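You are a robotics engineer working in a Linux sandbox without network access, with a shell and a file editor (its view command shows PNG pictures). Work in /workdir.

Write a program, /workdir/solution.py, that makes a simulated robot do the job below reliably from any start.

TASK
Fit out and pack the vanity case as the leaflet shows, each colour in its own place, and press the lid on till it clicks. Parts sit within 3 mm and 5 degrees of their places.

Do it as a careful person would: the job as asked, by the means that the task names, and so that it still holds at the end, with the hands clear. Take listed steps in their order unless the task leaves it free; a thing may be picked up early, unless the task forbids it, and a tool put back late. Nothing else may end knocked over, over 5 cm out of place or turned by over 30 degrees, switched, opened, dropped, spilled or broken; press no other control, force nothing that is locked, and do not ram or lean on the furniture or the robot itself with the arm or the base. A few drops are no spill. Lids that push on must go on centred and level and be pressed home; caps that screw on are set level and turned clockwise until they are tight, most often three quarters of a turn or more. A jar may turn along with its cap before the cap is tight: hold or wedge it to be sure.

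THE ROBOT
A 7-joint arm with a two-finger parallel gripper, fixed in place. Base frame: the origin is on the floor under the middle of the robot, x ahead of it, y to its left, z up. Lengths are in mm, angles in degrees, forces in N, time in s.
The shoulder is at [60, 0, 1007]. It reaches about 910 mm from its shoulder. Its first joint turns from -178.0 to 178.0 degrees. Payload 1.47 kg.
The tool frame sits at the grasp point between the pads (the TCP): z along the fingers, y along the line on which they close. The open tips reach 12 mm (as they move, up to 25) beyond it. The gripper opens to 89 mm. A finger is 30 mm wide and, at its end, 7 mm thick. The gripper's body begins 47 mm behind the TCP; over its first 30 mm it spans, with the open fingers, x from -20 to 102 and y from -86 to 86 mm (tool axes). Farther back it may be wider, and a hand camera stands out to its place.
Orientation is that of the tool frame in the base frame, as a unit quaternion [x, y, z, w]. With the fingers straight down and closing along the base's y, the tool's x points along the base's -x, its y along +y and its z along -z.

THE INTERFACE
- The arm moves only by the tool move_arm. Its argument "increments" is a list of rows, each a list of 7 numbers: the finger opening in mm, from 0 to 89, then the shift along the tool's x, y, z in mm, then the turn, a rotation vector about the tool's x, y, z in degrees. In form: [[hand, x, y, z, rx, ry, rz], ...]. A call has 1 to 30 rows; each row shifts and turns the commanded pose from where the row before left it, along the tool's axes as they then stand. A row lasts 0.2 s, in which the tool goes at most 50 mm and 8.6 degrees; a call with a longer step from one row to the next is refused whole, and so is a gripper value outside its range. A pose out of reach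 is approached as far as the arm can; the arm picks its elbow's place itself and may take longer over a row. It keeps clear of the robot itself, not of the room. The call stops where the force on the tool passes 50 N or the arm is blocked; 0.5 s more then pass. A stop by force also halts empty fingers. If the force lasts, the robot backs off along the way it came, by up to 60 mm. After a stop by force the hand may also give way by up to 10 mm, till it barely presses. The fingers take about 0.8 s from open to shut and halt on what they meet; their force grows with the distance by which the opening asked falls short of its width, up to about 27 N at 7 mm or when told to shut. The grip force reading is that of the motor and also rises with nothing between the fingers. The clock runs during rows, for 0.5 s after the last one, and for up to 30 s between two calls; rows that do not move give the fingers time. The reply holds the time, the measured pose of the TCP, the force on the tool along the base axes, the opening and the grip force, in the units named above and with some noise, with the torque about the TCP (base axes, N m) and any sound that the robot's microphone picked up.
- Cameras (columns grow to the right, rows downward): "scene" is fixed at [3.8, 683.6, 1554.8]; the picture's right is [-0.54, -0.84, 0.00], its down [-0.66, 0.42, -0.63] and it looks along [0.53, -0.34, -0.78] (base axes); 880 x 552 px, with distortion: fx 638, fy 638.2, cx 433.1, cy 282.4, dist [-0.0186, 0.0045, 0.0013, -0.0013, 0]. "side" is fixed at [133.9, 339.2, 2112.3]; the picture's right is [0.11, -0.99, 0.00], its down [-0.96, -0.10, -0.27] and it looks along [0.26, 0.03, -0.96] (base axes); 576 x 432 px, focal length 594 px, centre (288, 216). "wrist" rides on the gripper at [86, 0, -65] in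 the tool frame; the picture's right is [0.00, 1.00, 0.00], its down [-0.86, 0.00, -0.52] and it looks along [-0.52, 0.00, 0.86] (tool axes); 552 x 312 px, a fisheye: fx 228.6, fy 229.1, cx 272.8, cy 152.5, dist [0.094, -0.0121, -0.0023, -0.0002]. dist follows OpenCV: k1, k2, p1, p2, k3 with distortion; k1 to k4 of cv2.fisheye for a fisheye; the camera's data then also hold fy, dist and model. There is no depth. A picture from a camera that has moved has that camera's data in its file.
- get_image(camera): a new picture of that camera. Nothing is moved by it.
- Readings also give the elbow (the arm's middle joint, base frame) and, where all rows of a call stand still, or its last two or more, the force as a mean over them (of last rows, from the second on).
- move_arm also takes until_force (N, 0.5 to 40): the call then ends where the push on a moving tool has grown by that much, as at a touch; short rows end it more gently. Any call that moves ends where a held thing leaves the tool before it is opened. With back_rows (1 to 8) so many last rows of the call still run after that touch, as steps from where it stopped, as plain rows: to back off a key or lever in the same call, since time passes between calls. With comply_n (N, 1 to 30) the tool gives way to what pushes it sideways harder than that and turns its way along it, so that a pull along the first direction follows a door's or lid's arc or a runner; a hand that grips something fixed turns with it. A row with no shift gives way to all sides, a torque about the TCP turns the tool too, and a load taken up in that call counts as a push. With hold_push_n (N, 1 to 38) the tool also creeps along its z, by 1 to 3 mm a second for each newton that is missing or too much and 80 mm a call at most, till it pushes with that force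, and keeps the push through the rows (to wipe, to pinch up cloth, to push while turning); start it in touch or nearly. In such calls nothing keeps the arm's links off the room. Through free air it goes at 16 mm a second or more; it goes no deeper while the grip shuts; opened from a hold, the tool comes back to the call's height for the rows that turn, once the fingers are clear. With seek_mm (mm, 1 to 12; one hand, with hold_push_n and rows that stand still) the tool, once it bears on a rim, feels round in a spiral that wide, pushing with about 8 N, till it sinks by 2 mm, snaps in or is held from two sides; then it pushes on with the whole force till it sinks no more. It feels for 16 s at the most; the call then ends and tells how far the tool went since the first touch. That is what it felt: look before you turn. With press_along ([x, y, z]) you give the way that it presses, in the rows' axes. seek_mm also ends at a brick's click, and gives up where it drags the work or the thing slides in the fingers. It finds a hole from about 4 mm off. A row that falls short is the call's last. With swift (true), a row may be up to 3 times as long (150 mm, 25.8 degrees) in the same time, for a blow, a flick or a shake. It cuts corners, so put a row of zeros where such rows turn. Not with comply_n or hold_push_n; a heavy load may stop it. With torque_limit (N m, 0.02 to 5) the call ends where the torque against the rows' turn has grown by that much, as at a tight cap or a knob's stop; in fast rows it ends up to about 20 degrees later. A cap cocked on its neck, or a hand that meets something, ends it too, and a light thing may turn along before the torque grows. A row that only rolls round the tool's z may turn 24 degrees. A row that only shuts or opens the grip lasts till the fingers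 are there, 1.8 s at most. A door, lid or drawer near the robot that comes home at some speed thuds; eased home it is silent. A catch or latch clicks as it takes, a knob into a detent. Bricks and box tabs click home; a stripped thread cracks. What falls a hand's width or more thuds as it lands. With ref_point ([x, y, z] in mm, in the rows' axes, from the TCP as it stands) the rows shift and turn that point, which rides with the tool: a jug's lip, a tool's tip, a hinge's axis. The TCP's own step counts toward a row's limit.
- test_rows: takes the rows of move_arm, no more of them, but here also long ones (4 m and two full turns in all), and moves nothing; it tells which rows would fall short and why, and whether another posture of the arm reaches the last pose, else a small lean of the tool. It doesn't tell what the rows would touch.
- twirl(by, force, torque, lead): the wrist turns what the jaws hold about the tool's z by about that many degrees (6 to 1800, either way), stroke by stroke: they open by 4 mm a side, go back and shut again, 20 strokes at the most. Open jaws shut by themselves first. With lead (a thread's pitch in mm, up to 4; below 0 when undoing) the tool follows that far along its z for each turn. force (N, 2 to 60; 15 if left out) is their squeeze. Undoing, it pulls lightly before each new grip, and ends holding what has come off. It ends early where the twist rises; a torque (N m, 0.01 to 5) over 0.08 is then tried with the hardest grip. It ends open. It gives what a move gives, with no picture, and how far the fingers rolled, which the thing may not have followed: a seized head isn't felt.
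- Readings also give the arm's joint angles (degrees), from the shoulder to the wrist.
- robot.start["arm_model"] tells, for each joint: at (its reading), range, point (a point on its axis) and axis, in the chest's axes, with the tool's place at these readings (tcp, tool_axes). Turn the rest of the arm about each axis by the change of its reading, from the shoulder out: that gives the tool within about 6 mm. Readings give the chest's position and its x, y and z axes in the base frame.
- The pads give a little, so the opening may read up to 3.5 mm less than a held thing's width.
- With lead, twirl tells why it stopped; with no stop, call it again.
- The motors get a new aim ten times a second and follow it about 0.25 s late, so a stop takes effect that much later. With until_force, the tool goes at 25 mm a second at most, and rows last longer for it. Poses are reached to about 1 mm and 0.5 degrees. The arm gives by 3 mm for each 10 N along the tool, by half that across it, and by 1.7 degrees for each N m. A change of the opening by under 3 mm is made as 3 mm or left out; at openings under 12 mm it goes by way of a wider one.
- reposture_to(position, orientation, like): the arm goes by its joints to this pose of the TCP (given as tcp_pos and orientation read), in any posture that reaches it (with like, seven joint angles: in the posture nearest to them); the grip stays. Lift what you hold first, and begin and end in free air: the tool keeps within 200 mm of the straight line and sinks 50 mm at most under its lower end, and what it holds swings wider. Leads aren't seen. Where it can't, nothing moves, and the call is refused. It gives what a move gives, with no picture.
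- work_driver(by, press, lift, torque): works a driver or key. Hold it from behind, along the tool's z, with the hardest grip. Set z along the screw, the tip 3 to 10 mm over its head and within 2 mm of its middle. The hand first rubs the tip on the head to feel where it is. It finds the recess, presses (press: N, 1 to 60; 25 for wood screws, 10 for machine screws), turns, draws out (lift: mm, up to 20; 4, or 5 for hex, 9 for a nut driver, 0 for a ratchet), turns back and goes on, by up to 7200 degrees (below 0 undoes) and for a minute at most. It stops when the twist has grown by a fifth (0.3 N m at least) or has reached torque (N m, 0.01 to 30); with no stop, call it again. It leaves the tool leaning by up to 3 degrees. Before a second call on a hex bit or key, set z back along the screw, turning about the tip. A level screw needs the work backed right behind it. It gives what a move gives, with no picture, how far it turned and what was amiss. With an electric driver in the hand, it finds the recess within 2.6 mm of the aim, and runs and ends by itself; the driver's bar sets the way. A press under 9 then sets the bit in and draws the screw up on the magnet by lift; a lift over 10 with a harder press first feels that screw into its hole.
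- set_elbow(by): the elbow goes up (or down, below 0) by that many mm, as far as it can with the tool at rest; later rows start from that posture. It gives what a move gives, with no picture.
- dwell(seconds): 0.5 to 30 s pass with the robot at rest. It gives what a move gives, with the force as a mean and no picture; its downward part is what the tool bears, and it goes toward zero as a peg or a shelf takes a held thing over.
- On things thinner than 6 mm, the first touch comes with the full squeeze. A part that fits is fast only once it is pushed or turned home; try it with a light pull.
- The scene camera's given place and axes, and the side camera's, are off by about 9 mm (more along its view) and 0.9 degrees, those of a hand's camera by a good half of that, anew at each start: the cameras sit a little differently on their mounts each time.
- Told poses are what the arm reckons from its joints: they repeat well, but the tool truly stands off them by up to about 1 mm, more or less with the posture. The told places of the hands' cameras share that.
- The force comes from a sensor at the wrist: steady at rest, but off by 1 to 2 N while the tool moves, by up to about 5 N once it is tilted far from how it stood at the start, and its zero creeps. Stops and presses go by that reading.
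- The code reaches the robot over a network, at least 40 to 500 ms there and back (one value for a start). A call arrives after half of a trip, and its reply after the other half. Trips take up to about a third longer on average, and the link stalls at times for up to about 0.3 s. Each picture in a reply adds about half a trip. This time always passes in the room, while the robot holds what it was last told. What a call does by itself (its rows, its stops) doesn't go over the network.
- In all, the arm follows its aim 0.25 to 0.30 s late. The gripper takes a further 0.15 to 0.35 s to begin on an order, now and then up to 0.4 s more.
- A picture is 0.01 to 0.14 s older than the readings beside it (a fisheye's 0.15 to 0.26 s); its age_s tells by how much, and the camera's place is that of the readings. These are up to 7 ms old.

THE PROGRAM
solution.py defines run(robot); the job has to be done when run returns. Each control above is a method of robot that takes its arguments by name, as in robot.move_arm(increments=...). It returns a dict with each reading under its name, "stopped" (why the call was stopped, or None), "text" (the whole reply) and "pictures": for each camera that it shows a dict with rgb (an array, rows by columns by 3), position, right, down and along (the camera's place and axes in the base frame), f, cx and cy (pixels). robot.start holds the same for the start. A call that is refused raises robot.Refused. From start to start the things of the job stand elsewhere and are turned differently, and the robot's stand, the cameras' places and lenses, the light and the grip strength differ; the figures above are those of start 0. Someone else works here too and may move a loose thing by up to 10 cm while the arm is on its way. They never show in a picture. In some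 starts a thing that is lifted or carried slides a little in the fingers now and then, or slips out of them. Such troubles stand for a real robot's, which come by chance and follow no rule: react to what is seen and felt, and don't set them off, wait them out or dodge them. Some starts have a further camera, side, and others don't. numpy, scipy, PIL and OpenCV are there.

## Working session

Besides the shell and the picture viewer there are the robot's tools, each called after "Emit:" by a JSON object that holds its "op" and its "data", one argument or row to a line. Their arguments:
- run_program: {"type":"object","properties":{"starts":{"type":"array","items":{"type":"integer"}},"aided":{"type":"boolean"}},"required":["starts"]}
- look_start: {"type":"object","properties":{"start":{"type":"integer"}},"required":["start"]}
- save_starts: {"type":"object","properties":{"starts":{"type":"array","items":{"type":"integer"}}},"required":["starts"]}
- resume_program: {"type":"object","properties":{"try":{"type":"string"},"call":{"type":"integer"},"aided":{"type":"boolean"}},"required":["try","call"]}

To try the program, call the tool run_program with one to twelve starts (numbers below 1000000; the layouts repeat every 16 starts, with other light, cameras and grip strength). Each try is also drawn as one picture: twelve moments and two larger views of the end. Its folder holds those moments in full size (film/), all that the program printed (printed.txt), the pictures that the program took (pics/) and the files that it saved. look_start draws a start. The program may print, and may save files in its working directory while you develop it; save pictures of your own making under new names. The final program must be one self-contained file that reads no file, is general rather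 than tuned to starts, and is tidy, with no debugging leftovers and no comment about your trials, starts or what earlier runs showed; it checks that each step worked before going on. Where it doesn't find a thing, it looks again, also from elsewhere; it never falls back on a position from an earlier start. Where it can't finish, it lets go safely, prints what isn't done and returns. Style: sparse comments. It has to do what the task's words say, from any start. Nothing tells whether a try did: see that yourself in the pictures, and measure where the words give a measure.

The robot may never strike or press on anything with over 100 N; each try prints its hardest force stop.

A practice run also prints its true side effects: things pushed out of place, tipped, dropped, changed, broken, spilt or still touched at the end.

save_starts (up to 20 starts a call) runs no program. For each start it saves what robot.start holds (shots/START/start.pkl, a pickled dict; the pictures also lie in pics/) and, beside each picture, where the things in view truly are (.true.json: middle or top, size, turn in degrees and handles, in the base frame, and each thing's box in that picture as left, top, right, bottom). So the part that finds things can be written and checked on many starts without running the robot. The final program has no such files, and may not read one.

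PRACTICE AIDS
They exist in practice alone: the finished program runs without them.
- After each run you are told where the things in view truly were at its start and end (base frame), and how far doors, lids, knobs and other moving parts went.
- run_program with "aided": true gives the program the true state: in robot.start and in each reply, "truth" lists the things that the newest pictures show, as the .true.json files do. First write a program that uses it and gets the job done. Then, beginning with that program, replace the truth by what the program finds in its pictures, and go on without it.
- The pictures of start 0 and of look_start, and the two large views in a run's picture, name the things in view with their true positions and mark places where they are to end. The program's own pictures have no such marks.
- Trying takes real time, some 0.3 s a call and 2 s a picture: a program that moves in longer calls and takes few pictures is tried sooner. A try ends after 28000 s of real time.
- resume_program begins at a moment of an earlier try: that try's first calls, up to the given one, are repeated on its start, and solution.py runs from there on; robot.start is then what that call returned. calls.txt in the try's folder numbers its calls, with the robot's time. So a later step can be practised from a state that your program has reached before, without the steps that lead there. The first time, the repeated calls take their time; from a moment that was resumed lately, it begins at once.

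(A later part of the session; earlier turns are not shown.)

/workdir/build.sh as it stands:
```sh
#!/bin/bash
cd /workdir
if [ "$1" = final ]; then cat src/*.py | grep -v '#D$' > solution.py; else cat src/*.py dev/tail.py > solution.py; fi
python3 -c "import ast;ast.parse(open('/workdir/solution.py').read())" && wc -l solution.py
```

```bash
cd /workdir && cat src/e_scene.py
```

```text
# ---------------------------------------------------------------- keeping track of things

FOUND, STILL_THERE, SEATED, GONE = 0.85, 0.7, 0.6, 0.4
SURVEY = [(330, -70), (220, -200), (110, -70), (0, -200), (-110, -70), (-220, -200), (-330, -70)]
SECOND_SURVEY = [(-420, -200), (-330, 20), (-280, -140), (-120, -230), (0, 0), (120, -230), (280, -140), (330, 20), (400, -200)]


class Scene:
    def __init__(self, arm):
        self.arm = arm
        self.case = Thing("case", "case", case_solid(), ["pink"], None)
        self.things = list(leaflet_steps())
        self.tray = next(thing for thing in self.things if thing.kind == "tray")
        self.bench = self.fixtures = self.cast = None
        self.error = np.zeros(6)

    def world(self, *without):
        return union([self.fixtures] + [thing.solid.at(thing.T) for thing in [self.case, *self.things]
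                                        if thing.T is not None and thing not in without])

    def overhead(self, T, load=None):
        """T, raised till the hand and the points that it carries pass over everything."""
        points = np.vstack([group[::5] for group, _ in hand_points(60)] + ([] if load is None else [load[1]]))
        level = WORK_HEIGHTS[1] + 120 if self.case.T is None else (20 if load is None else 30) + max(
            apply(thing.T, thing.corners)[:, 2].max() for thing in [self.case, *self.things]
            if thing.T is not None and (load is None or thing is not load[0]))
        for _ in range(2):
            T = self.arm.within_reach(shifted(T, max(level - apply(T, points)[:, 2].min(), 0) * Z))
        return T

    def unwind(self):
        arm = self.arm
        if arm.contorted():
            note("contorted", np.array(arm.reply["joint angles"]))  #D
            arm.move(arm.within_reach(shifted(self.overhead(arm.aim), 80 * Z)), step=25, turn=4)
            arm.straighten(WORK_HEIGHTS[1] + 280)

    def travel(self, goal, load=None, opening=None):
        """Goes up, and across to above the goal."""
        arm = self.arm
        if load is None:
            self.unwind()
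        start, end = self.overhead(arm.aim, load), self.overhead(goal, load)
        speed = dict(step=40, turn=8) if load is None else dict(step=22, turn=5.5)
        if start[2, 3] > arm.aim[2, 3] + 3:
            arm.go(start, step=speed["step"] * 0.6, turn=4)
        if opening is not None:
            arm.opening = opening
        arm.go((end, arm.twist(end)), **speed)

    def picture(self):
        view = View(self.arm.robot.get_image(camera="wrist")["pictures"]["wrist"], self.arm.T, self.arm.width)
        view.mount(self.error)
        view.balance(self.cast)
        keep(self, view)  #D
        return view

    def look_from(self, eye, heading, pitch, roll=0.0):
        R = downward(heading, pitch, roll)
        try:
            self.travel(pose(eye - R @ CAMERA[:3, 3], R), opening=0.0)
        except Trouble as trouble:
            if "out of reach" not in str(trouble):
                raise
        return self.picture()

    def survey(self, spots, height=290):
        return [self.look_from(apply(self.bench, (x, y, height)), bearing(self.bench[:3, 1]), 31) for x, y in spots]

    def close_views(self, point, offsets=((-50, 30), (50, -20)), height=180):
        heading = bearing(self.bench[:3, 1])
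        return [self.look_from(point + self.bench[:3, :3] @ (x, y, height), heading, 25, -x / 5) for x, y in offsets]

    def find_case(self):
        """Finds the case, and from it the hand camera's true mounting and colour cast."""
        arm, case = self.arm, self.case
        views = [View(picture, *((arm.T, arm.width) if camera == "wrist" else ()))
                 for camera, picture in arm.robot.start["pictures"].items()]
        spots = [T[:3, 3] for _, T in guess_case(case, views) if np.linalg.norm(T[:2, 3] - arm.shoulder[:2]) < 850][:3]
        spots += [arm.shoulder * [1, 1, 0] + rot(Z * a) @ (600, 0, np.mean(WORK_HEIGHTS)) for a in (35, 65, 0, -35, -65)]
        for spot in spots:
            case.T = None
            heading = arm.outward(spot)
            view = self.look_from(spot + rot(Z * heading) @ (-50, 0, 330), heading, 25)
            for score, T in guess_case(case, [view])[:1]:
                note("case guess", score)  #D
                if score > 0.8 and self.measure_case(T, view):
                    return
        raise Trouble("the case was not found")

    def measure_case(self, T, view):
        case = self.case
        case.T = T if T[:3, 1] @ (T[:3, 3] - self.arm.shoulder) > 0 else T @ pose(R=rot(Z * 180))
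        views = [view] + [self.look_from(apply(case.T, eye), bearing(case.T[:3, 0]) + heading, pitch, roll)
                          for eye, heading, pitch, roll in (((-60, -70, 260), 180, 20, -15), ((0, 20, 230), 90, 10, 0),
                                                            ((60, -70, 260), 0, 20, 15))]
        error, quality = calibrate(case, views, bench_solid().at(case.T), np.zeros(6), (10, 8, 6, 4, 2.5, 1.5, 1, 1))
        note("calibrated", error, quality, case.T[:3, 3])  #D
        if quality > 0.5:
            self.error, self.bench, self.fixtures, self.first_views = error, case.T, bench_solid().at(case.T), views
        return quality > 0.5

    def take_stock(self):
        views = self.first_views + self.survey(SURVEY)
        self.error, _ = calibrate(self.case, views, self.fixtures, self.error, (2.5, 1.5, 1, 1))
        self.bench, self.fixtures = self.case.T, bench_solid().at(self.case.T)
        self.cast = np.median([view.cast for view in views], axis=0)
        for view in views:
            view.balance(self.cast)
        order = ["divider", "pot", "bottle", "lid", "tray", "compact", "orange", "black", "silver"]
        wanted = sorted(self.things, key=lambda thing: next(k for k, word in enumerate(order) if word in thing.name))
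        wanted = [thing for thing in wanted if not self.locate(thing, views)]
        if wanted:
            views += self.survey(SECOND_SURVEY, 230)
            for thing in wanted:
                self.locate(thing, views, effort=2)
        self.tell_black_from_silver(views)

    def tell_black_from_silver(self, views):
        pair = [thing for thing in self.things if thing.name.split()[0] in ("black", "silver") and thing.T is not None]
        tops = [apply(upmost(thing, thing.T), [(x, 0, 20) for x in (-28, -15, 10, 28)]) for thing in pair]
        light = [np.median([sample(view.tones, view.project(top))[:, 0] for view in best_views(views, top[2], 4)] or [0]) for top in tops]
        note("silver, black", np.array(light))  #D
        if len(pair) == 2 and light[0] < light[1] - 0.1:
            pair[0].T, pair[1].T = pair[1].T, pair[0].T

    def locate(self, thing, views, effort=1):
        """Searches the views for a thing. True if it was found."""
        search = Search(thing, views, self.world(thing), self.bench)
        starts = [] if thing.T is None else [thing.T]
        if thing.kind == "divider":
            x, y, _ = HOLDERS[thing.name.split()[0]]
            starts.append(self.bench @ pose((x, y, 0)))
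        fits = [search.rate(T, best_views(views, thing.centre(T), 4), give=(5, 5, 2, 2, 2, 5)) for T in starts]
        if not any(fit.merit > (STILL_THERE if thing.kind == "divider" else 1.1) for fit in fits):
            fits += search.run(effort)
        best = max(fits, key=lambda fit: fit.merit, default=None)
        note("locate", thing.name, np.array([fit.merit for fit in fits[:3]]), best and truth_error(self, thing, best.T))  #D
        thing.lost = best is None or best.merit < (STILL_THERE if thing.kind == "divider" else FOUND)
        if not thing.lost:
            thing.T = best.T
        return not thing.lost

    def find(self, thing, near=None):
        """Looks for a thing about a point, then all over the bench."""
        views = []
        if near is not None:
            near = np.append(near[:2], self.bench[2, 3] + 30)
            for offsets, height in ((((-50, 30), (50, -20)), 180), (((90, 50), (0, -80), (-90, -30)), 220)):
                views += self.close_views(near, offsets, height)
                if self.locate(thing, views, effort=2):
                    return
        for spots, height in ((SURVEY, 290), (SECOND_SURVEY, 230)):
            views += self.survey(spots, height)
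            if self.locate(thing, views, effort=3):
                return
        raise Trouble(f"the {thing.name} was not found")

    def recheck(self, thing, view, least):
        """False if the view shows that the thing has left its place. Refines that place otherwise."""
        fit = Search(thing, [view], self.world(thing), self.bench).rate(thing.T, [view], give=(3, 3, 0.2, 0.2, 0.2, 4))
        shift = mismatch(thing, fit.T, thing.T)
        if least > GONE or fit.merit < 0.6:  #D
            note("recheck", thing.name, fit.merit, fit.quality, fit.count, shift, truth_error(self, thing, fit.T))  #D
        if least > GONE and fit.merit > least and shift < 4:
            thing.T = fit.T
            return True
        return least <= GONE and (fit.count < 25 or fit.merit > least)

    def neighbours_moved(self, point, view, busy):
        """Marks as lost what no longer stands near a point. True if there is any such thing."""
        moved = [thing for thing in self.things
                 if thing is not busy and thing.T is not None and not thing.done and not thing.lost
                 and np.linalg.norm(thing.centre() - point) < 150 + thing.size.max() / 2
                 and self.in_plain_sight(thing, view, busy) and not self.recheck(thing, view, GONE)]
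        for thing in moved:
            thing.lost = True
        return moved

    def in_plain_sight(self, thing, view, busy):
        points = apply(thing.T, thing.corners[::max(1, len(thing.corners) // 30)])
        depth = self.world(thing).cast(view.eye, unit(points - view.eye))[0]
        seen = (depth > np.linalg.norm(points - view.eye, axis=1) - 3) & (sample(view.open(), view.project(points), nearest=True) > 0)
        return seen.mean() > 0.8

    def refit_case(self, views, play=2.0):
        """Follows the case and all that it holds, by the tray once that is in, and lines the views up with it."""
        guide = self.tray if self.tray.done else self.case
        world = self.world(guide)
        fits = [Fit(guide, guide.T, [view], world, give=(play, play, 1, 0.08, 0.08, play / 3)) for view in views]
        good = [(view, fit) for view, fit in zip(views, fits) if fit.quality > 0.5 and fit.count > 30]
        if good:
            local = [inv(guide.T) @ fit.T for _, fit in good]
            T = guide.T @ pose(np.mean([A[:3, 3] for A in local], 0) * [1, 1, 0], rot(np.mean([rotvec(A) for A in local], 0) * Z))
        else:
            fit = Fit(guide, guide.T, views, world, reaches=(12, 10, 8, 6, 4, 2.5, 1.5, 1, 1))
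            T = fit.T if fit.quality > 0.6 and fit.count > 120 else guide.T
            note("case loose", fit.quality, fit.count)  #D
        motion = T @ inv(guide.T)
        for thing in [self.case, *(thing for thing in self.things if thing.done)]:
            thing.T = motion @ thing.T
        for view, fit in good:
            view.move(T @ inv(fit.T))
        note("case", min(f.quality for f in fits), min(f.count for f in fits), (inv(self.bench) @ self.case.T)[:3, 3], rotvec(inv(self.bench) @ self.case.T)[2])  #D

    def home(self, thing):
        """A thing's place, which follows the tray's play for what lies on it, and half of that for the lid."""
        T = self.case.T
        if self.tray.done and thing is not self.tray:
            play = inv(T) @ self.tray.T @ inv(self.tray.place)
            share = 0.5 if thing.kind == "lid" else 1.0
            T = T @ pose(share * play[:3, 3] * [1, 1, 0], rot(share * rotvec(play) * Z))
        return T @ thing.place

    def nearest_home(self, thing):
        """Of the poses that count as a thing's place, the one that it is closest to."""
        return min((T for T, cost in equivalents(thing, self.home(thing)) if not cost),
                   key=lambda T: mismatch(thing, T, upmost(thing, thing.T), whole=True))

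    def misplacement(self, thing):
        """How far a thing is from its place, in mm and in degrees."""
        T, place = upmost(thing, thing.T), self.nearest_home(thing)
        angle = angle_between(T[:3, 2], place[:3, 2]) if thing.round else np.linalg.norm(rotvec(T @ inv(place)))
        return np.linalg.norm(thing.centre(T) - thing.centre(place)), angle

    def fit_at_home(self, thing, views):
        """The fit of a thing that rests in or near its place."""
        world, start = self.world(thing), self.nearest_home(thing)
        give = {"divider": (1, 3, 3, 0.1, 2, 2), "tray": (3, 3, 3, 1.5, 1.5, 2), "lid": (3, 3, 3, 1.5, 1.5, 2),
                "compact": (3, 3, 2, 3, 3, 1)}.get(thing.kind, (5, 5, 0.2, 0.1, 0.1, 5))
        steps = [(0, 0, 0)] + ([] if thing.snug else [(4, 0, 0), (-4, 0, 0), (0, 4, 0), (0, -4, 0)])
        first, *others = (Fit(thing, start @ pose(step), views, world, give, axes=start[:3, :3]) for step in steps)
        return max([first] + [fit for fit in others if fit.quality > first.quality + 0.05], key=lambda fit: fit.quality)

    def inspect(self, thing):
        """Measures where a thing that was just put into the case has come to lie."""
        views = self.close_views(thing.centre())
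        self.refit_case(views)
        fit = self.fit_at_home(thing, views)
        looks = appearance(thing).score(fit.T, views)
        thing.T, thing.lost = fit.T, fit.quality + looks / 2 < SEATED
        note("inspect", thing.name, fit.quality, fit.quality + looks / 2, fit.count,  #D
             (inv(self.home(thing)) @ fit.T)[:3, 3], np.array(self.misplacement(thing)), truth_error(self, thing, fit.T))  #D

    def audit(self, things):
        """Looks once more at things that are about to be covered, and marks any that has left its place."""
        views = self.close_views(apply(self.case.T, (0, 0, RIM)), ((-60, 25), (0, -30), (60, 25)), 150)
        self.refit_case(views)
        for thing in things:
            fit = self.fit_at_home(thing, best_views(views, thing.centre(), 2))
            merit = fit.quality + appearance(thing).score(fit.T, best_views(views, thing.centre(), 2)) / 2
            note("audit", thing.name, merit, mismatch(thing, fit.T, thing.T), (inv(self.home(thing)) @ fit.T)[:3, 3])  #D
            if merit < SEATED or mismatch(thing, fit.T, thing.T) > 2.5:
                thing.done = False
                self.inspect(thing)
```

```bash
cd /workdir && cat src/f_pack.py
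```

```text
# ---------------------------------------------------------------- the job

TOUCHED = "the force on the tool changed"
ATTEMPTS = 10


class Packer:
    def __init__(self, robot):
        self.arm = Arm(robot)
        self.scene = Scene(self.arm)
        self.held = self.grip = self.held_width = self.idle = None
        self.clicked = False
        self.placings, self.halts = collections.Counter(), collections.Counter()

    def work(self):
        scene = self.scene
        scene.find_case()
        scene.take_stock()
        for thing in scene.things:
            for _ in range(3):
                if thing.T is not None and self.precarious(thing):
                    self.attempt(self.secure, thing)
        attempts, audited = collections.Counter(), set()
        while thing := next((thing for thing in scene.things if not thing.done), None):
            if thing.kind in ("tray", "lid") and thing not in audited:
                audited.add(thing)
                self.attempt(self.audit_under, thing)
                continue
            attempts[thing] += 1
            if attempts[thing] > ATTEMPTS:
                raise Trouble(f"the {thing.name} could not be put in its place")
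            self.attempt(self.fit, thing)

    def attempt(self, step, thing):
        try:
            step(thing)
        except Cramped as trouble:
            print(f"{thing.name}: {trouble}")
            thing.lost = True
            if step == self.fit:
                self.attempt(self.make_room, thing)
        except (Trouble, self.arm.robot.Refused) as trouble:
            print(f"{thing.name}: {trouble}")
            self.recover(thing)

    def audit_under(self, cover):
        things = self.scene.things
        self.scene.audit(things[0 if cover.kind == "tray" else things.index(self.scene.tray) + 1:things.index(cover)])

    def precarious(self, thing):
        return thing.kind in ("lipstick", "compact") and angle_between(upmost(thing, thing.T)[:3, 2], Z) > 10 \
            and apply(inv(self.scene.bench), thing.centre())[1] < -210

    def secure(self, thing):
        """Moves a thing that teeters at the table's edge onto the board."""
        if thing.lost:
            self.scene.find(thing, thing.centre())
        if self.precarious(thing):
            self.move(thing, home=False)

    def make_room(self, thing):
        """Moves a loose thing out of the way of another, or pushes that one into the open."""
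        scene, points = self.scene, apply(thing.T, thing.corners)
        gaps = {other: other.solid.at(other.T).distances(points).min() for other in scene.things
                if other is not thing and other.T is not None and not other.done and self.halts[other] < 3}
        near = sorted((other for other in gaps if gaps[other] < 110), key=lambda other: (other.size[1] < 100, -gaps[other]))

        def without(others):
            return Planner(self.arm, thing, scene.world(thing, *others))

        def blocking(others, works):
            """The fewest of some things that have to go, for a test to pass."""
            if not works(without(others)):
                return []
            for other in list(others):
                fewer = [one for one in others if one is not other]
                others = fewer if works(without(fewer)) else others
            return others

        others = blocking([other for other in near if other.size[1] < 100], lambda planner: planner.least_pick_cost() < NEVER)
        push = not others and without([]).best_push(scene.bench)
        if push:
            self.push(thing, *push)
            return
        others = others or blocking(near, lambda planner: planner.least_pick_cost() < NEVER or planner.best_push(scene.bench))
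        if others:
            self.attempt(self.shift_aside, others[-1])

    def push(self, thing, tool, shift):
        arm = self.arm
        self.scene.travel(tool, opening=0.0)
        arm.go(arm.within_reach(shifted(tool, 45 * Z)), step=20, turn=4)
        arm.go(shifted(tool, 5 * Z), step=5, turn=2, ease=False, until_force=5)
        touched = arm.move(shifted(tool, -1 * Z), step=0.8, ease=False, until_force=2)
        start = arm.T
        arm.move(shifted(arm.aim, shift + 5 * unit(shift)), step=4, ease=False, until_force=8, **({"hold_push_n": 2} if touched else {}))
        note("pushed", bool(touched), start[2, 3] - tool[2, 3], (arm.T[:3, 3] - tool[:3, 3]) @ self.scene.bench[:3, :3], arm.force, arm.reply["stopped"])  #D
        thing.T = shifted(thing.T, unit(shift) * max((arm.T[:3, 3] - start[:3, 3]) @ unit(shift) - 10, 0))
        arm.move(shifted(arm.aim, 2 * Z - 3 * unit(shift)), step=3)
        self.back_off()

    def shift_aside(self, thing):
        self.scene.find(thing, thing.centre())
        self.move(thing, home=False)

    def fit(self, thing):
        scene = self.scene
        if thing.lost:
            scene.find(thing, None if thing.T is None else thing.centre())
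            if self.near_home(thing):
                scene.inspect(thing)
                thing.lost = False
        if not self.in_place(thing) and self.move(thing, home=True):
            self.placings[thing] += 1
            scene.inspect(thing)
        thing.done = self.in_place(thing)
        if thing.done:
            print(f"{thing.name}: in place")

    def in_place(self, thing):
        """The demands ease toward the task's limits as attempts go by."""
        distance, angle = self.scene.misplacement(thing)
        allowed = min(1.7 + 0.3 * self.placings[thing], 2.7) + 0.7 * thing.snug
        if thing.kind == "lid":
            return self.clicked and distance < 8
        return not thing.lost and distance < allowed and angle < 3.5

    def near_home(self, thing):
        x, y, z = (thing.centre() - thing.centre(self.scene.home(thing))) @ self.scene.case.T[:3, :3]
        sideways, turn = (3, 6) if thing.snug else (11, 20)
        return np.hypot(x, y) < sideways and z < 12 and self.scene.misplacement(thing)[1] < turn

    def plan(self, thing, home):
        """A grip, a pick and a put that the arm can follow, and whether the put is the thing's place or only a halt."""
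        arm, scene = self.arm, self.scene
        scene.unwind()
        planner = Planner(arm, thing, scene.world(thing))
        places = functools.cache(lambda kind: kind(scene.case.T if kind == planner.corner_halts else scene.bench))
        lying, goals = thing.fallen(), equivalents(thing, scene.home(thing))
        for _ in range(12):
            plan = None
            if home and self.near_home(thing):
                plan = planner.best_nudge(scene.nearest_home(thing))
            elif home and not (lying and thing.round):
                plan = planner.best(goals, planner.least_put_cost(goals) + 3 + 3 * self.halts[thing])
            direct = plan is not None
            plan = plan or (planner.best_halt(places(planner.halts), goals) if home else planner.best(places(planner.halts)))
            if lying and not plan:
                plan = planner.best(places(planner.lying_halts if thing.round else planner.corner_halts))
            if plan is None:
                break
            way = []
            for stop in plan[1:]:
                above = scene.overhead(stop.tool)
                way += [(above, arm.twist(above)), stop.tool, above]
                if not arm.can_follow(way):
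                    note("refused", stop is plan[1])  #D
                    planner.refused.append(stop.tool)
                    break
            else:
                return (*plan, direct)
        self.placings[thing] += 1
        self.halts[thing] += 1
        raise Cramped("there is no way to grip it")

    def move(self, thing, home):
        """Takes a thing to its place or to a halt on the board. True if it was put in its place."""
        scene = self.scene
        grip, pick, put, direct = self.plan(thing, home)
        nudge, before, lying = direct and self.near_home(thing), thing.T, thing.fallen()
        scene.travel(pick.tool, opening=pick.opening)
        if not nudge and not self.confirm(thing, pick):
            return False
        self.take(thing, grip, motion_between(thing, before, thing.T) @ pick.tool)
        if nudge:
            self.lift(0 if thing.snug else 2)
        else:
            self.lift(self.depth(thing))
            self.carry(put, direct)
        self.put_down(put, direct)
        thing.lost = not direct
        self.halts[thing] += not direct and not lying
        return direct

    def confirm(self, thing, pick):
        """Looks from above the pick. False if the thing or its neighbours have moved, so that the plan is void."""
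        scene, before = self.scene, thing.T
        view = scene.picture()
        if scene.recheck(thing, view, STILL_THERE):
            return not [other for other in scene.neighbours_moved(thing.centre(), view, thing) if self.has_moved(other)]
        scene.find(thing, thing.centre())
        if mismatch(thing, thing.T, before) > 3:
            print(f"{thing.name}: it has moved")
            return False
        scene.travel(pick.tool, opening=pick.opening)
        return True

    def has_moved(self, thing):
        before = thing.T
        try:
            self.scene.find(thing, thing.centre())
        except Trouble:
            return False
        note("refound", thing.name, mismatch(thing, before, thing.T))  #D
        return True

    def take(self, thing, grip, tool):
        arm = self.arm
        passing = entry(thing, grip, tool, arm.opening)
        near = arm.within_reach(shifted(passing, 30 * way_out(tool)), slack=3)
        arm.go(arm.within_reach(shifted(near, 12 * Z), slack=3), step=20, turn=4)
        arm.go(near, shifted(passing, 4 * grip.grazes * way_out(tool)), step=5, turn=2, ease=False, until_force=6)
        if grip.grazes:
            arm.move(shifted(tool, -5 * way_out(tool)), step=0.8, ease=False, until_force=2)
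        elif not np.allclose(passing, tool):
            arm.go(tool, step=2, until_force=6)
        miss, opening = inv(tool) @ arm.T, arm.opening
        self.idle = arm.force, arm.moment
        arm.grip(0)
        note("take", thing.name, arm.width, miss[:3, 3], arm.force, np.array(arm.reply["joint angles"]).round())  #D
        grip.T = grip.T @ pose(miss[:3, 3] * [1, 0, 1], rot(rotvec(miss) * Y))
        self.held, self.grip, self.held_width = thing, grip, arm.width
        if not max(grip.width - 4, 1.2) < arm.width < grip.width + 3 or not self.check_take():
            self.held = None
            arm.grip(opening)
            raise Trouble("the fingers did not close on it as planned")

    def fit_in_hand(self, view, motions, give, axes):
        """Fits the held thing from several starts. The first one counts unless another does clearly better."""
        thing, world = self.held, self.scene.world(self.held)
        pinch, expected = apply(self.arm.T, self.grip.pinch), self.arm.T @ inv(self.grip.T)
        fits = []
        for shift, turn in motions:
            fit = Fit(thing, shifted(turned(expected, turn, pinch), shift), [view], world, give, axes, about=pinch)
            fit.merit = fit.quality + appearance(thing).score(fit.T, [view]) / 2
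            fit.slip = apply(fit.T @ inv(expected), pinch) - pinch, rotvec(fit.T @ inv(expected))
            fits.append(fit)
        best = max([fits[0]] + [fit for fit in fits if fit.merit > fits[0].merit + 0.15], key=lambda fit: fit.merit)
        note("in hand", fits[0].merit, best.merit, best.quality, best.count, best.slip[0] @ axes, best.slip[1] @ axes, self.arm.width,  #D
             truth_error(self.scene, thing, best.T))  #D
        return best

    def check_take(self):
        """Measures where the fingers have closed on the thing. False if it was moved at the last moment."""
        if self.held.kind == "divider":
            return True
        closing, up = self.arm.T[:3, 1], way_out(self.arm.T)
        across = np.cross(closing, up)
        fit = self.fit_in_hand(self.scene.picture(), [(step * across, 0 * Z) for step in (0, -7, 7, -14, 14, -22, 22)],
                               (0.8, 0.1, 0.3, 0.1, 0.3, 0.1), np.column_stack([across, closing, up]))
        if fit.merit < GONE or np.linalg.norm(fit.slip[0]) > 5:
            return False
        if fit.quality > 0.35:
            self.grip.T = inv(fit.T) @ self.arm.T
        return True

    def check_hold(self, view):
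        """Measures how the thing sits in the fingers, in case it has slid or swung on the way."""
        arm, thing = self.arm, self.held
        if arm.width < 0.6 * self.held_width:
            raise Trouble("it slipped out of the fingers")
        if thing.kind != "divider":
            motions = [(-drop * way_out(arm.T), swung * arm.T[:3, 1]) for drop in (0, 6, 12, 18) for swung in (0, -10, 10)]
            fit = self.fit_in_hand(view, motions, (1.0, 0.15, 2.5, 2.0 if thing.kind == "lid" else 0.3, 3.0, 0.2), arm.T[:3, :3])
            shift, swung = np.linalg.norm(fit.slip, axis=1)
            if fit.quality > 0.35 and (thing.kind in ("tray", "lid") or shift > 2.5 or swung > 4):
                self.grip.T = inv(fit.T) @ arm.T

    def depth(self, thing):
        """How far a thing has to rise straight before it may swing."""
        x, y, z = apply(inv(self.scene.case.T), thing.T[:3, 3])
        return max(RIM + 5 - z, 22) if abs(x) < 110 and abs(y) < 75 else 22

    def lift(self, height):
        if height:
            self.arm.go(self.holding_at(self.arm.aim @ inv(self.grip.T), height), step=6, turn=2)

    def carry(self, put, home):
        """Brings the held thing over the put, with a look at it and at the case on the way."""
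        scene, thing = self.scene, self.held
        goal = inv(scene.case.T) @ put.T
        aside = -50 * scene.case.T[:3, 1] * (home and thing.kind in ("tray", "lid"))
        scene.travel(shifted(put.tool, aside), (thing, apply(inv(self.grip.T), thing.corners)))
        view = scene.picture()
        self.check_hold(view)
        thing.T = self.arm.T @ inv(self.grip.T)
        if home:
            scene.refit_case([view], play=0.5)
            put.T = scene.case.T @ goal
        scene.travel(put.T @ self.grip.T, (thing, apply(inv(self.grip.T), thing.corners)))
        self.idle = self.arm.force, self.arm.moment

    def put_down(self, put, home):
        arm, thing = self.arm, self.held
        if not home:
            self.set_down(put.T)
        elif thing.kind == "divider":
            self.slot_in(put.T)
        elif thing.kind == "lid":
            arm.heard = ""
            self.press_home(self.nest(put.T))
        elif thing.snug:
            self.nest(put.T)
        else:
            self.set_down(put.T)
        high = self.height_over(put.T) > 3
        arm.grip(put.opening)
        if high and self.grip.width == 3 and not home:
            self.feel(put.T, 0, 2, 4)
            arm.grip(0)
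            arm.grip(put.opening)
        self.held, thing.T = None, put.T
        self.back_off()
        self.clicked |= home and thing.kind == "lid" and "snap" in arm.heard

    def back_off(self):
        arm = self.arm
        arm.move(arm.within_reach(shifted(arm.aim, 32 * way_out(arm.T)), slack=2), step=8, turn=2)

    def holding_at(self, T, rise=0.0):
        """The tool's pose that holds the thing some way above T."""
        T = shifted(T, rise * self.scene.case.T[:3, 2])
        return self.arm.within_reach(T @ self.grip.T, about=T[:3, 3], slack=2)

    def height_over(self, T):
        return (self.arm.T @ inv(self.grip.T))[2, 3] - T[2, 3]

    def feel(self, T, rise, step, force):
        """Lowers the thing to some way above T. True if it touched first."""
        stopped = self.arm.move(self.holding_at(T, rise), step=step, turn=2, ease=False, until_force=force)
        note("feel", rise, bool(stopped), self.height_over(T), self.arm.force @ self.scene.bench[:3, :3], self.arm.moment @ self.scene.bench[:3, :3])  #D
        if stopped and TOUCHED not in stopped:
            raise Trouble(f"the arm stopped: {stopped}")
        return bool(stopped)

    def eased(self, T):
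        """T, shifted so that the held thing bears less on what it touches sideways."""
        push = (self.arm.force - self.idle[0]) * [1, 1, 0]
        return shifted(T, unit(push) * min(0.2 * np.linalg.norm(push), 2) * (np.linalg.norm(push) > 1.8))

    def set_down(self, T):
        self.held.T = T
        self.arm.go(self.holding_at(T, min(self.depth(self.held) + 10, self.height_over(T))), step=15, turn=4)
        if self.height_over(T) < 6 or not self.feel(T, 4, 4, 4):
            self.feel(T, -1, 0.8, 3)
        elif self.height_over(T) > 30:
            raise Trouble("it met something on its way down")

    def slot_in(self, T):
        """Passes a divider through the rim askew, where it has room at both ends, then squares it over its grooves."""
        arm, rim = self.arm, RIM - self.held.place[2, 3]
        askew = -16 * np.sign(arm.present_twist()) * Z
        if self.height_over(T) > rim:
            self.sound_ends(T, rim)
            arm.go(self.holding_at(turned(T, askew, T[:3, 3]), rim + 8), turn=4)
            if self.feel(turned(T, askew, T[:3, 3]), rim - 8, 3, 5):
                raise Trouble("it met the rim")
            arm.go(self.holding_at(T, rim - 8), turn=2.5)
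        for _ in range(4):
            T = self.eased(T)
            if self.height_over(T) < 6 or not self.feel(T, 4, 3, 8):
                self.feel(self.eased(T), -0.5, 1, 5)
                return
        if self.height_over(T) > 25:
            T = self.eased(T)
            arm.go(self.holding_at(T, rim - 8), step=3)
            arm.go(self.holding_at(turned(T, askew, T[:3, 3]), rim - 8), turn=2.5)
            raise Trouble("it missed its grooves")

    def sound_ends(self, T, rim):
        """The camera sees a held divider edge on, so each end is brought close over the rim to feel if it hangs low."""
        for end in (-1, 1):
            over = shifted(T, 10 * end * T[:3, 0])
            self.arm.go(self.holding_at(over, rim + 25), step=15)
            if self.feel(over, rim + 3, 2.5, 3) or np.linalg.norm(self.arm.moment - self.idle[1]) > 0.2:
                raise Trouble("it has slid in the fingers")

    def nest(self, T):
        """Lowers a thing into or over a close fit, feeling round for the way in where it lands on an edge."""
        arm, entered = self.arm, 5.5 if self.held.kind == "lid" else 3
        for x, y in ((0, 0), (0, 1.2), (0, -1.2), (1.2, 0), (-1.2, 0)):
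            aim = shifted(T, self.scene.case.T[:3, :3] @ (x, y, 0))
            arm.go(self.holding_at(aim, min(14, self.height_over(T) + 6 * bool(x or y))), step=10, turn=3)
            for _ in range(2):
                if not self.feel(aim, -1, 1, 5) or self.height_over(T) < entered:
                    return aim
                aim = self.eased(aim)
            arm.seek(8, 3)
            note("sought", self.height_over(T), (inv(T) @ arm.T @ inv(self.grip.T))[:3, 3])  #D
            if self.height_over(T) < entered:
                return shifted(T, ((arm.T @ inv(self.grip.T))[:3, 3] - T[:3, 3]) * [1, 1, 0])
        raise Trouble("it would not go in")

    def press_home(self, T):
        arm = self.arm
        for depth in (3, 6, 9, 12):
            T = self.eased(T)
            arm.go(self.holding_at(T, -depth), step=1.5, ease=False)
            arm.wait()
            note("press", depth, self.height_over(T), arm.force, arm.heard)  #D
            if "snap" in arm.heard or arm.force[2] > 30:
                break
        arm.go(self.holding_at(T, 0), step=2)

    def recover(self, thing):
        """Frees the hand after a failed step and marks the thing to be looked for."""
        arm = self.arm
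        arm.wait()
        thing.lost = True
        if self.held and arm.width > 0.6 * self.held_width:
            try:
                self.put_aside()
                return
            except Trouble as trouble:
                print(f"{thing.name}: {trouble}")
        if self.held:
            thing.T = arm.T @ inv(self.grip.T)
            self.held = None
            arm.grip(max(arm.width + 8, 14))
        self.back_off()

    def put_aside(self):
        arm, scene, thing, grip = self.arm, self.scene, self.held, self.grip
        thing.T = arm.T @ inv(grip.T)
        self.lift(self.depth(thing))
        planner = Planner(arm, thing, scene.world(thing))
        put = planner.best_stop(grip, planner.stops(grip, planner.halts(scene.bench)), False)
        if put is None:
            raise Trouble("there is no room to set it down")
        self.carry(put, False)
        self.put_down(put, False)

    def withdraw(self):
        arm = self.arm
        above = self.scene.overhead(arm.T)
        arm.move(above, step=20)
        arm.move(arm.within_reach(shifted(above, 60 * Z - 80 * unit((above[:3, 3] - arm.shoulder) * [1, 1, 0]))))


def run(robot):
    packer = Packer(robot)
    try:
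        packer.work()
    except (Trouble, robot.Refused) as trouble:
        print(f"Stopped: {trouble}")
    except Exception:  #D
        import traceback; print(traceback.format_exc())  #D
    packer.withdraw()
    left = [thing.name for thing in packer.scene.things if not thing.done]
    print(f"Not done: {', '.join(left)}" if left else "The case is packed and its lid has clicked home.")
    dump(packer)  #D
```

```bash
cd /workdir && cat dev/tail.py dev/hook_drop.py dev/hook_scoop.py dev/mkresume.py dev/lib.py dev/ed.py dev/t25.py dev/tr.py
```

```text
import pickle, time, inspect as _inspect
LOG, NOTES, ARM = [], [], []
np.set_printoptions(suppress=True, linewidth=200, precision=2)
def note(*a):
    f = lambda x: f"{x:.2f}" if isinstance(x, (float, np.floating)) else "(" + " ".join(map(f, x)) + ")" if isinstance(x, tuple) else str(x)
    clock = ARM[0].reply.get("clock", 0) if ARM else 0
    NOTES.append(f"{clock:6.1f} p{len(LOG) - 1:<3} " + " ".join(map(f, a)))
def truth_of(th, truth):
    w = th.name.split()
    key = {'bottle': w[0] + ' mini', 'pot': w[0] + ' travel', 'lipstick': w[0] + ' square', 'tray': 'tray', 'compact': 'compact', 'lid': 'case lid', 'divider': ' '.join(w[-2:]), 'case': 'xx'}[th.kind]
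    c = [t for t in truth if key in t['name']]
    if th.T is not None: c.sort(key=lambda t: np.linalg.norm(th.centre() - t['centre']))
    return c[0] if c else None
def truth_error(scene, th, T):
    truth = TRUTH[0]
    if not truth: return ""
    old, th.T = th.T, T
    t = truth_of(th, truth); th.T = old
    if not t: return "unseen"
    return f"err {((th.centre(T) - t['centre']) @ scene.bench[:3, :3]).round(1)} yaw {wrap(bearing(T[:3, 0]) - t['yaw']):.0f} tilt {t.get('tilt', 0)}"
TRUTH, LAST = [None], [None]
def keep(scene, view):
    LOG.append(dict(pic=LAST[0], T=scene.arm.T, width=scene.arm.width, truth=TRUTH[0], clock=scene.arm.reply.get('clock'), error=scene.error, cast=scene.cast,
                    bench=scene.bench, case=scene.case.T, things=[(t.T, t.done) for t in scene.things], tag=[f.function for f in _inspect.stack(0)[2:5]]))
def dump(packer):
    for l in LOG: l['pic'] = dict(l['pic'], rgb=cv2.imencode('.png', np.asarray(l['pic']['rgb']))[1])
    pickle.dump(LOG, open('log.pkl', 'wb'))
    open('notes.txt', 'w').write("\n".join(NOTES) + f"\ncpu {time.process_time():.0f}\n")
class Spy:
    def __init__(self, robot): self.r = robot
    def __getattr__(self, k): return getattr(self.r, k)
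    def get_image(self, **k):
        q = self.r.get_image(**k); LAST[0] = q['pictures'][k['camera']]; TRUTH[0] = q.get('truth'); return q
    def move_arm(self, **k):
        q = self.r.move_arm(**k)
        if q.get('heard') or (q['stopped'] and 'changed' not in q['stopped']) or 'out of reach' in q['text']: note('REPLY', q['stopped'], q.get('heard'), q['grip_width'], np.array(q['tcp_pos']), 'out of reach' in q['text'])
        return q
_run, _init, _print = run, Arm.__init__, print
def print(*a):
    note('PRINT', *a)
    if 'in place' not in a[0]: _print(*a)
def _spy_init(self, robot): _init(self, robot); ARM[:] = [self]
Arm.__init__ = _spy_init
def run(robot): _run(Spy(robot))
_carry, _work, DROPPED = Packer.carry, Packer.work, set()
def _dropping(self, put, home):
    thing, arm = self.held, self.arm
    if thing.kind in DROP and home and thing not in DROPPED:
        DROPPED.add(thing)
        rnd = np.random.default_rng(int(abs(arm.T[0, 3]) * 1e3))
        load = (thing, apply(inv(self.grip.T), thing.corners))
        a, b = self.scene.overhead(arm.aim, load), self.scene.overhead(put.tool, load)
        poses = arm.path(a, arm.present_twist(), b, arm.twist(b), 5, 2, False)
        f = rnd.uniform(*SHARE)
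        P = poses[int(f * (len(poses) - 1))]
        axis = (P @ inv(self.grip.T))[:3, 0] if thing.kind == "divider" else rot(Z * rnd.uniform(0, 360)) @ X
        arm.go(a, P, step=22, turn=5.5)
        arm.move(turned(P, axis * rnd.choice((-1, 1)) * rnd.uniform(*TIP), P[:3, 3]))
        note("TESTDROP", thing.name, f)
        arm.grip(arm.width + 12); arm.grip(0)
        raise Trouble("test drop")
    _carry(self, put, home)
Packer.carry = _dropping
_audit_under = Packer.audit_under
_fit = Packer.fit
def _fit_only(self, thing):
    if thing.kind in SKIP: thing.done = True; thing.skipped = True; return
    if thing.kind == STOP: raise KeyboardInterrupt
    _fit(self, thing)
Packer.fit = _fit_only
def _work_only(self):
    try: _work(self)
    except KeyboardInterrupt: pass
Packer.work = _work_only
def _work(self):
    S, arm = self.scene, self.arm
    S.find_case(); th = S.things[0]
    S.find(th, th.centre())
    grip, pick, put, direct = self.plan(th, True)
    S.travel(pick.tool, opening=pick.opening)
    tool = pick.tool; passing = entry(th, grip, tool, arm.opening)
    near = shifted(passing, 30 * way_out(tool))
    def snap(tag):
        S.picture(); t = truth_of(th, TRUTH[0]); note(tag, arm.width, arm.force, t and (np.array(t['centre']) - th.centre()).round(1), t and t.get('tilt'))
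    arm.go(shifted(near, 12 * Z), step=20, turn=4); arm.go(near, passing, step=5, turn=2); snap('passing')
    for s in (0.25, 0.5, 0.75, 1):
        arm.go(shifted(passing, s * (tool[:3, 3] - passing[:3, 3])), step=2); snap(f'up {s}')
    arm.grip(0); snap('closed')
Packer.work = _work
"""mkresume.py RUN PIC [hookfile]: debug build that starts from picture PIC of RUN with that run's state"""
from lib import *
import subprocess, base64
run,i=sys.argv[1],int(sys.argv[2]); L=rlog(run); l=L[i]
state=dict(error=L[-1]['error'].tolist(),cast=np.asarray(L[-1]['cast']).tolist(),bench=L[-1]['bench'].tolist(),case=l['case'].tolist(),things=[(None if T is None else T.tolist(),bool(d)) for T,d in l['things']])
calls=[x.split() for x in open(f'/workdir/runs/{run}/calls.txt')]; pics=[c[0] for c in calls if c[-1]=='get_image']
subprocess.run(['/workdir/build.sh'])
with open('/workdir/solution.py','a') as f:
    f.write(f'''
STATE = {state!r}
def _resume_init(self, robot):
    self.robot, self.shoulder, self.heard = robot, np.array([59.8, 0, 1007.1]), ""
    self.read(robot.dwell(seconds=0.5)); self.aim = self.T; self.opening = float(self.width); ARM[:] = [self]
Arm.__init__ = _resume_init
def _restore(S):
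    S.error, S.cast, S.bench, S.case.T = np.array(STATE['error']), np.float32(STATE['cast']), np.array(STATE['bench']), np.array(STATE['case'])
    S.fixtures = bench_solid().at(S.bench)
    for t, (T, d) in zip(S.things, STATE['things']): t.T, t.done, t.lost = None if T is None else np.array(T), d, not d
Scene.find_case, Scene.take_stock = _restore, lambda S: None
''')
    for extra in sys.argv[3:]: f.write((open(extra).read() if extra.endswith('.py') else extra)+'\n')
print('call',pics[i])
import pickle, glob, time, sys
src=''.join(open(f).read() for f in sorted(glob.glob('/workdir/src/*.py'))+['/workdir/dev/tail.py'])
import os
if open('/workdir/dev/sol.py').read()!=src: open('/workdir/dev/sol.py.%d'%os.getpid(),'w').write(src); os.replace('/workdir/dev/sol.py.%d'%os.getpid(),'/workdir/dev/sol.py')
sys.path.insert(0,'/workdir/dev')
from sol import *
import sol
print=sol._print
np.set_printoptions(suppress=True,linewidth=200,precision=2)
def load(d):
    log=pickle.load(open(glob.glob(f'/workdir/runs/{d}/log.pkl')[0],'rb'))
    V=[]
    for l in log:
        if l.get('cam')=='wrist':
            if 'T' not in l: l['T']=pose(l['r']['tcp_pos'],Rotation.from_quat(l['r']['orientation']).as_matrix()); l['width']=l['r']['grip_width']
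            v=View(l['pic'],l['T'],l['width']); v.tag=l.get('tag'); v.truth=l['truth']; V.append(v)
    return log,V
def tile(ims,cols):
    ims=list(ims); h=max(i.shape[0] for i in ims); w=max(i.shape[1] for i in ims)
    ims=[np.pad(i,((0,h-i.shape[0]),(0,w-i.shape[1]),(0,0))) for i in ims]
    while len(ims)%cols: ims.append(ims[0]*0)
    return np.vstack([np.hstack(ims[i:i+cols]) for i in range(0,len(ims),cols)])
def save(im,f='/workdir/v/a.png'): cv2.imwrite(f,im[...,::-1])
def draw(e,T,size=300,gain=1.5,text=''):
    v=e.view; uv=v.project(apply(T,e.points)); c=(uv.min(0)+uv.max(0))/2; r=max((uv.max(0)-uv.min(0)).max()/2+8,20); k=size/2/r
    M=np.array([[k,0,size/2-k*c[0]],[0,k,size/2-k*c[1]]])
    im=np.clip(cv2.warpAffine(v.rgb*(0.6+0.4*v.open()[...,None]).astype(np.float32),M,(size,size),flags=cv2.INTER_CUBIC)*gain,0,255).astype(np.uint8)
    for p,s in zip(uv,e.support):
        q=M@[*p,1]; cv2.circle(im,(int(q[0]*16),int(q[1]*16)),20,(0,255,0) if s>.5 else (255,0,255),-1,cv2.LINE_AA,4)
    cv2.putText(im,text,(3,14),0,0.45,(255,255,0))
    return im
def truth_of0(th,truth):
    w=th.name.split()
    key={'bottle':w[0]+' mini','pot':w[0]+' travel','lipstick':w[0]+' square','tray':'tray','compact':'compact','lid':'case lid','divider':' '.join(w[-2:]),'case':'xx'}[th.kind]
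    c=[t for t in truth if key in t['name']]
    if 'short' in key and len(c)==2: c.sort(key=lambda t:t['centre'][0]-t['centre'][1]); c=[c[w[0]=='right']]
    return c[0] if c else None
def true_pose(th,t):
    R=rot(Z*t['yaw'])
    return pose(np.array(t['centre'])-R@th.middle,R)
def new_case(T):
    c=Thing('case','case',case_solid(),'pink',np.eye(4)); c.T=T; return c
def prepared(d):
    log,V=load(d); C=log[0]['C']; case=new_case(C)
    import os
    f=f'/workdir/runs/{d}/cal.pkl'
    if os.path.exists(f): e,case.T=pickle.load(open(f,'rb'))
    else:
        e,q=calibrate(case,V[:10],bench_solid().at(C),np.zeros(6),(10,8,6,4,2.5,1.5,1,1)); pickle.dump((e,case.T),open(f,'wb'))
    for v in V: v.mount(e)
    return log,V,case
RUNS=[d.split('/')[-1] for d in sorted(glob.glob('/workdir/runs/009*'))]
def nearest(V,c,n=4):
    ok=[v for v in V if sample(v.open(),v.project(c[None]),True)[0]]
    return sorted(ok,key=lambda v:np.linalg.norm(v.eye-c))[:n]
def true_world(log,V,case):
    things=list(leaflet_steps()); tr={}
    for th in things:
        t=truth_of0(th,log[0]['truth']); th.t=t; th.T=true_pose(th,t)
        if th.kind=='divider' : pass
    return things
def others(things,case,th):
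    return union([bench_solid().at(case.T),case.solid.at(case.T)]+[t.solid.at(t.T) for t in things if t is not th and t.T is not None])
def rlog(d):
    L=pickle.load(open(glob.glob(f'/workdir/runs/{d}*/log.pkl')[0],'rb'))
    return L
def rview(L,i):
    l=L[i]; v=View(dict(l['pic'],rgb=cv2.imdecode(l['pic']['rgb'],-1)),l['T'],l['width']); v.mount(L[-1]['error']); v.balance(L[-1]['cast']); return v
def rscene(L,i):
    S=Scene(None); l=L[i]; S.case.T=l['case']; S.bench=L[-1]['bench']; S.fixtures=bench_solid().at(S.bench); S.error=L[-1]['error']; S.cast=L[-1]['cast']
    for t,(T,d) in zip(S.things,l['things']): t.T,t.done,t.lost=T,d,T is None
    TRUTH[0]=l['truth']
    return S
def named(S,n): return [t for t in S.things if n in t.name][0]
def edit(p,*pairs):
    p='/workdir/src/'+p; s=open(p).read()
    for a,b in zip(pairs[::2],pairs[1::2]):
        assert s.count(a)==1,(p,a,s.count(a))
        s=s.replace(a,b)
    open(p,'w').write(s)
def between(p,a,b,new):
    p='/workdir/src/'+p; s=open(p).read(); i=s.index(a); j=s.index(b,i) if b else len(s); open(p,'w').write(s[:i]+new+s[j:])
"""replays every search for a divider after a drop"""
from lib import *
import re
part=int(sys.argv[1]); cases=[]
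for d in sorted(glob.glob('/workdir/runs/01[5-8]*')):
    seen=[]
    for line in open(d+'/notes.txt'):
        m=re.match(r' *[\d.]+ p(\d+) +locate (.* divider) ',line)
        if m and int(m[1])>10: cases.append((d.split('/')[-1],int(m[1]),m[2]))
last=None; LL={}; done=[]
for n,(d,i,name) in enumerate(cases):
    if hash(d[-2:]) is None or int(d[-2:])%2!=part: continue
    if d not in LL: LL={d:rlog(d)}
    L=LL[d]; S=rscene(L,i); th=named(S,name)
    if L[i]['tag'][1]!='close_views' and 'close_views' not in L[i]['tag']: continue
    cand=[t for t in L[i]['truth'] if ('long' in t['name'] if 'long' in name else 'short' in t['name'])]
    others=[t for t in S.things if t is not th and t.T is not None]
    cand=[t for t in cand if all(np.linalg.norm(o.centre()-t['centre'])>6 for o in others)]
    if len(cand)!=1: continue
    t=cand[0]; key=(d,tuple(np.round(np.array(t['centre'])/4)),t.get('tilt',0)//4)
    if key in done: continue
    done.append(key)
    V=[rview(L,k) for k in (i-1,i)]; t0=time.time(); NOTES.clear()
    ok=S.locate(th,V,effort=2)
    e=np.linalg.norm(th.centre()-t['centre']); dt=th.tilt()-t.get('tilt',0)
    s=Search(th,V,S.world(th),S.bench); flip=th.T@turned(np.eye(4),180*X,th.middle)
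    print('BAD' if e>3.2 or abs(dt)>5 or not ok else '   ',d[2:3],d[-2:],i,name[:5],apply(inv(S.bench),t['centre']).round(),t.get('tilt',0),re.search(r'\[.*?\]',NOTES[-1])[0],f'e {e:.1f} dt {dt:.0f} notch {s.notch_darkness(th.T,V):.1f} {s.notch_darkness(flip,V):.1f} {time.time()-t0:.0f}s',flush=True)
from lib import *
L=rlog(sys.argv[1]); last={}
for i,l in enumerate(L):
    for t in l['truth'] or []:
        key=t['name']
        if 'centre' not in t: continue
        c=np.array(t['centre']); cur=(tuple(c),t.get('yaw'),t.get('tilt',0))
        if not any(np.abs(c-o[0]).max()<1.5 and o[2]==cur[2] for o in last.setdefault(key,[])):
            if (last[key] or 'board' in key) and (len(sys.argv)<3 or sys.argv[2] in key): print(i,round(l['clock']),key,apply(inv(L[-1]['bench']),c).round(),'yaw',t.get('yaw'),'tilt',t.get('tilt',0))
            last[key].append(cur)
```

```bash
cd /workdir && ./build.sh final && python3 -m pyflakes solution.py 2>/dev/null | head; grep -n "note(\|keep(\|truth" solution.py | head
```

```text
1990 solution.py
```

Emit:
{"op": "run_program", "data": {
  "starts": [104,111]
}}

```text
start 104: the program ran to its end; ended at 1030 s after 494 calls; force stops 0; side effects: none; picture: runs/020_start104/film.png
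truly, at the start (base frame, mm): long divider middle [549.0, 266.0, 778.0], turned -45.0 degrees; short divider middle [465.0, 293.0, 778.0], turned -45.0 degrees; short divider middle [576.0, 182.0, 778.0], turned -45.0 degrees; red mini polish bottle middle [378.0, 495.0, 785.0], turned 165.0 degrees; purple mini polish bottle middle [586.0, 544.0, 785.0], turned -76.0 degrees; teal mini polish bottle middle [391.0, 309.0, 785.0], turned -150.0 degrees; green travel pot middle [365.0, 358.0, 782.0], turned -45.0 degrees; blue travel pot middle [189.0, 481.0, 759.0], turned -137.0 degrees; yellow travel pot middle [300.0, 515.0, 782.0], turned 106.0 degrees; lift-out tray middle [427.0, 595.0, 775.0], turned 136.0 degrees; black square lipstick middle [800.0, 69.0, 768.0], turned 127.0 degrees; orange square lipstick middle [748.0, -2.0, 768.0], turned -53.0 degrees; silver square lipstick middle [733.0, 199.0, 768.0], turned 7.0 degrees; bronzer compact middle [634.0, 32.0, 766.0], turned 96.0 degrees; vanity case lid middle [899.0, 176.0, 790.0], turned 42.0 degrees
truly, at the end (base frame, mm): long divider middle [634.0, 350.0, 783.0], turned -45.0 degrees; short divider middle [609.0, 375.0, 783.0], turned 45.0 degrees; short divider middle [658.0, 325.0, 783.0], turned 45.0 degrees; red mini polish bottle middle [609.0, 423.0, 790.0], turned 95.0 degrees; purple mini polish bottle middle [659.0, 374.0, 790.0], turned -141.0 degrees; teal mini polish bottle middle [707.0, 325.0, 790.0], turned -107.0 degrees; green travel pot middle [559.0, 374.0, 787.0], turned -166.0 degrees; blue travel pot middle [608.0, 325.0, 787.0], turned 45.0 degrees; yellow travel pot middle [658.0, 275.0, 787.0], turned 24.0 degrees; lift-out tray middle [634.0, 349.0, 837.0],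 turned -45.0 degrees; black square lipstick middle [629.0, 418.0, 834.0], turned -45.0 degrees; orange square lipstick middle [597.0, 386.0, 834.0], turned -45.0 degrees; silver square lipstick middle [565.0, 353.0, 834.0], turned -45.0 degrees; bronzer compact middle [673.0, 310.0, 832.0], turned 113.0 degrees; vanity case lid middle [634.0, 350.0, 863.0], turned -45.0 degrees; vanity case middle [634.0, 350.0, 793.0], turned -45.0 degrees
long divider: in place
left short divider: in place
right short divider: in place
red bottle: in place
purple bottle: in place
teal bottle: in place
green pot: in place
blue pot: in place
yellow pot: in place
tray: in place
silver lipstick: in place
orange lipstick: in place
black lipstick: in place
compact: the fingers did not close on it as planned
compact: in place
lid: in place
The case is packed and its lid has clicked home.

start 111: the program ran to its end; ended at 1142 s after 541 calls; force stops 0; side effects: none; picture: runs/020_start111/film.png
truly, at the start (base frame, mm): long divider middle [549.0, 336.0, 778.0], turned -45.0 degrees; short divider middle [465.0, 363.0, 778.0], turned -45.0 degrees; short divider middle [576.0, 253.0, 778.0], turned -45.0 degrees; red mini polish bottle middle [369.0, 531.0, 785.0], turned -45.0 degrees; purple mini polish bottle middle [450.0, 476.0, 785.0], turned -39.0 degrees; teal mini polish bottle middle [329.0, 463.0, 785.0], turned 7.0 degrees; green travel pot middle [412.0, 332.0, 782.0], turned -152.0 degrees; blue travel pot middle [366.0, 399.0, 782.0], turned 137.0 degrees; yellow travel pot middle [209.0, 581.0, 759.0], turned 47.0 degrees; lift-out tray middle [446.0, 653.0, 775.0], turned 147.0 degrees; black square lipstick middle [496.0, 250.0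, 768.0], turned 88.0 degrees; orange square lipstick middle [647.0, 112.0, 768.0], turned -70.0 degrees; silver square lipstick middle [573.0, 163.0, 768.0], turned 118.0 degrees; bronzer compact middle [785.0, 36.0, 760.0], turned 12.0 degrees; vanity case lid middle [791.0, 225.0, 793.0], turned -50.0 degrees; vanity case work board middle [591.0, 379.0, 755.0], turned -45.0 degrees
truly, at the end (base frame, mm): long divider middle [634.0, 420.0, 783.0], turned -45.0 degrees; short divider middle [609.0, 445.0, 783.0], turned 45.0 degrees; short divider middle [659.0, 395.0, 783.0], turned 45.0 degrees; red mini polish bottle middle [609.0, 495.0, 790.0], turned 50.0 degrees; purple mini polish bottle middle [658.0, 444.0, 790.0], turned 3.0 degrees; teal mini polish bottle middle [708.0, 394.0, 790.0], turned 47.0 degrees; green travel pot middle [560.0, 445.0, 787.0], turned -117.0 degrees; blue travel pot middle [610.0, 394.0, 787.0], turned 30.0 degrees; yellow travel pot middle [659.0, 347.0, 787.0], turned 45.0 degrees; lift-out tray middle [634.0, 420.0, 837.0], turned -45.0 degrees; black square lipstick middle [626.0, 484.0, 834.0], turned -44.0 degrees; orange square lipstick middle [596.0, 454.0, 834.0], turned -44.0 degrees; silver square lipstick middle [565.0, 423.0, 834.0], turned -45.0 degrees; bronzer compact middle [673.0, 379.0, 832.0], turned 58.0 degrees; vanity case lid middle [634.0, 420.0, 863.0], turned -45.0 degrees; vanity case middle [634.0, 420.0, 793.0], turned -45.0 degrees
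long divider: in place
left short divider: in place
right short divider: in place
red bottle: in place
purple bottle: in place
teal bottle: in place
green pot: in place
blue pot: in place
yellow pot: in place
tray: in place
silver lipstick: in place
orange lipstick: in place
black lipstick: in place
compact: in place
compact: in place
lid: in place
The case is packed and its lid has clicked home.
```

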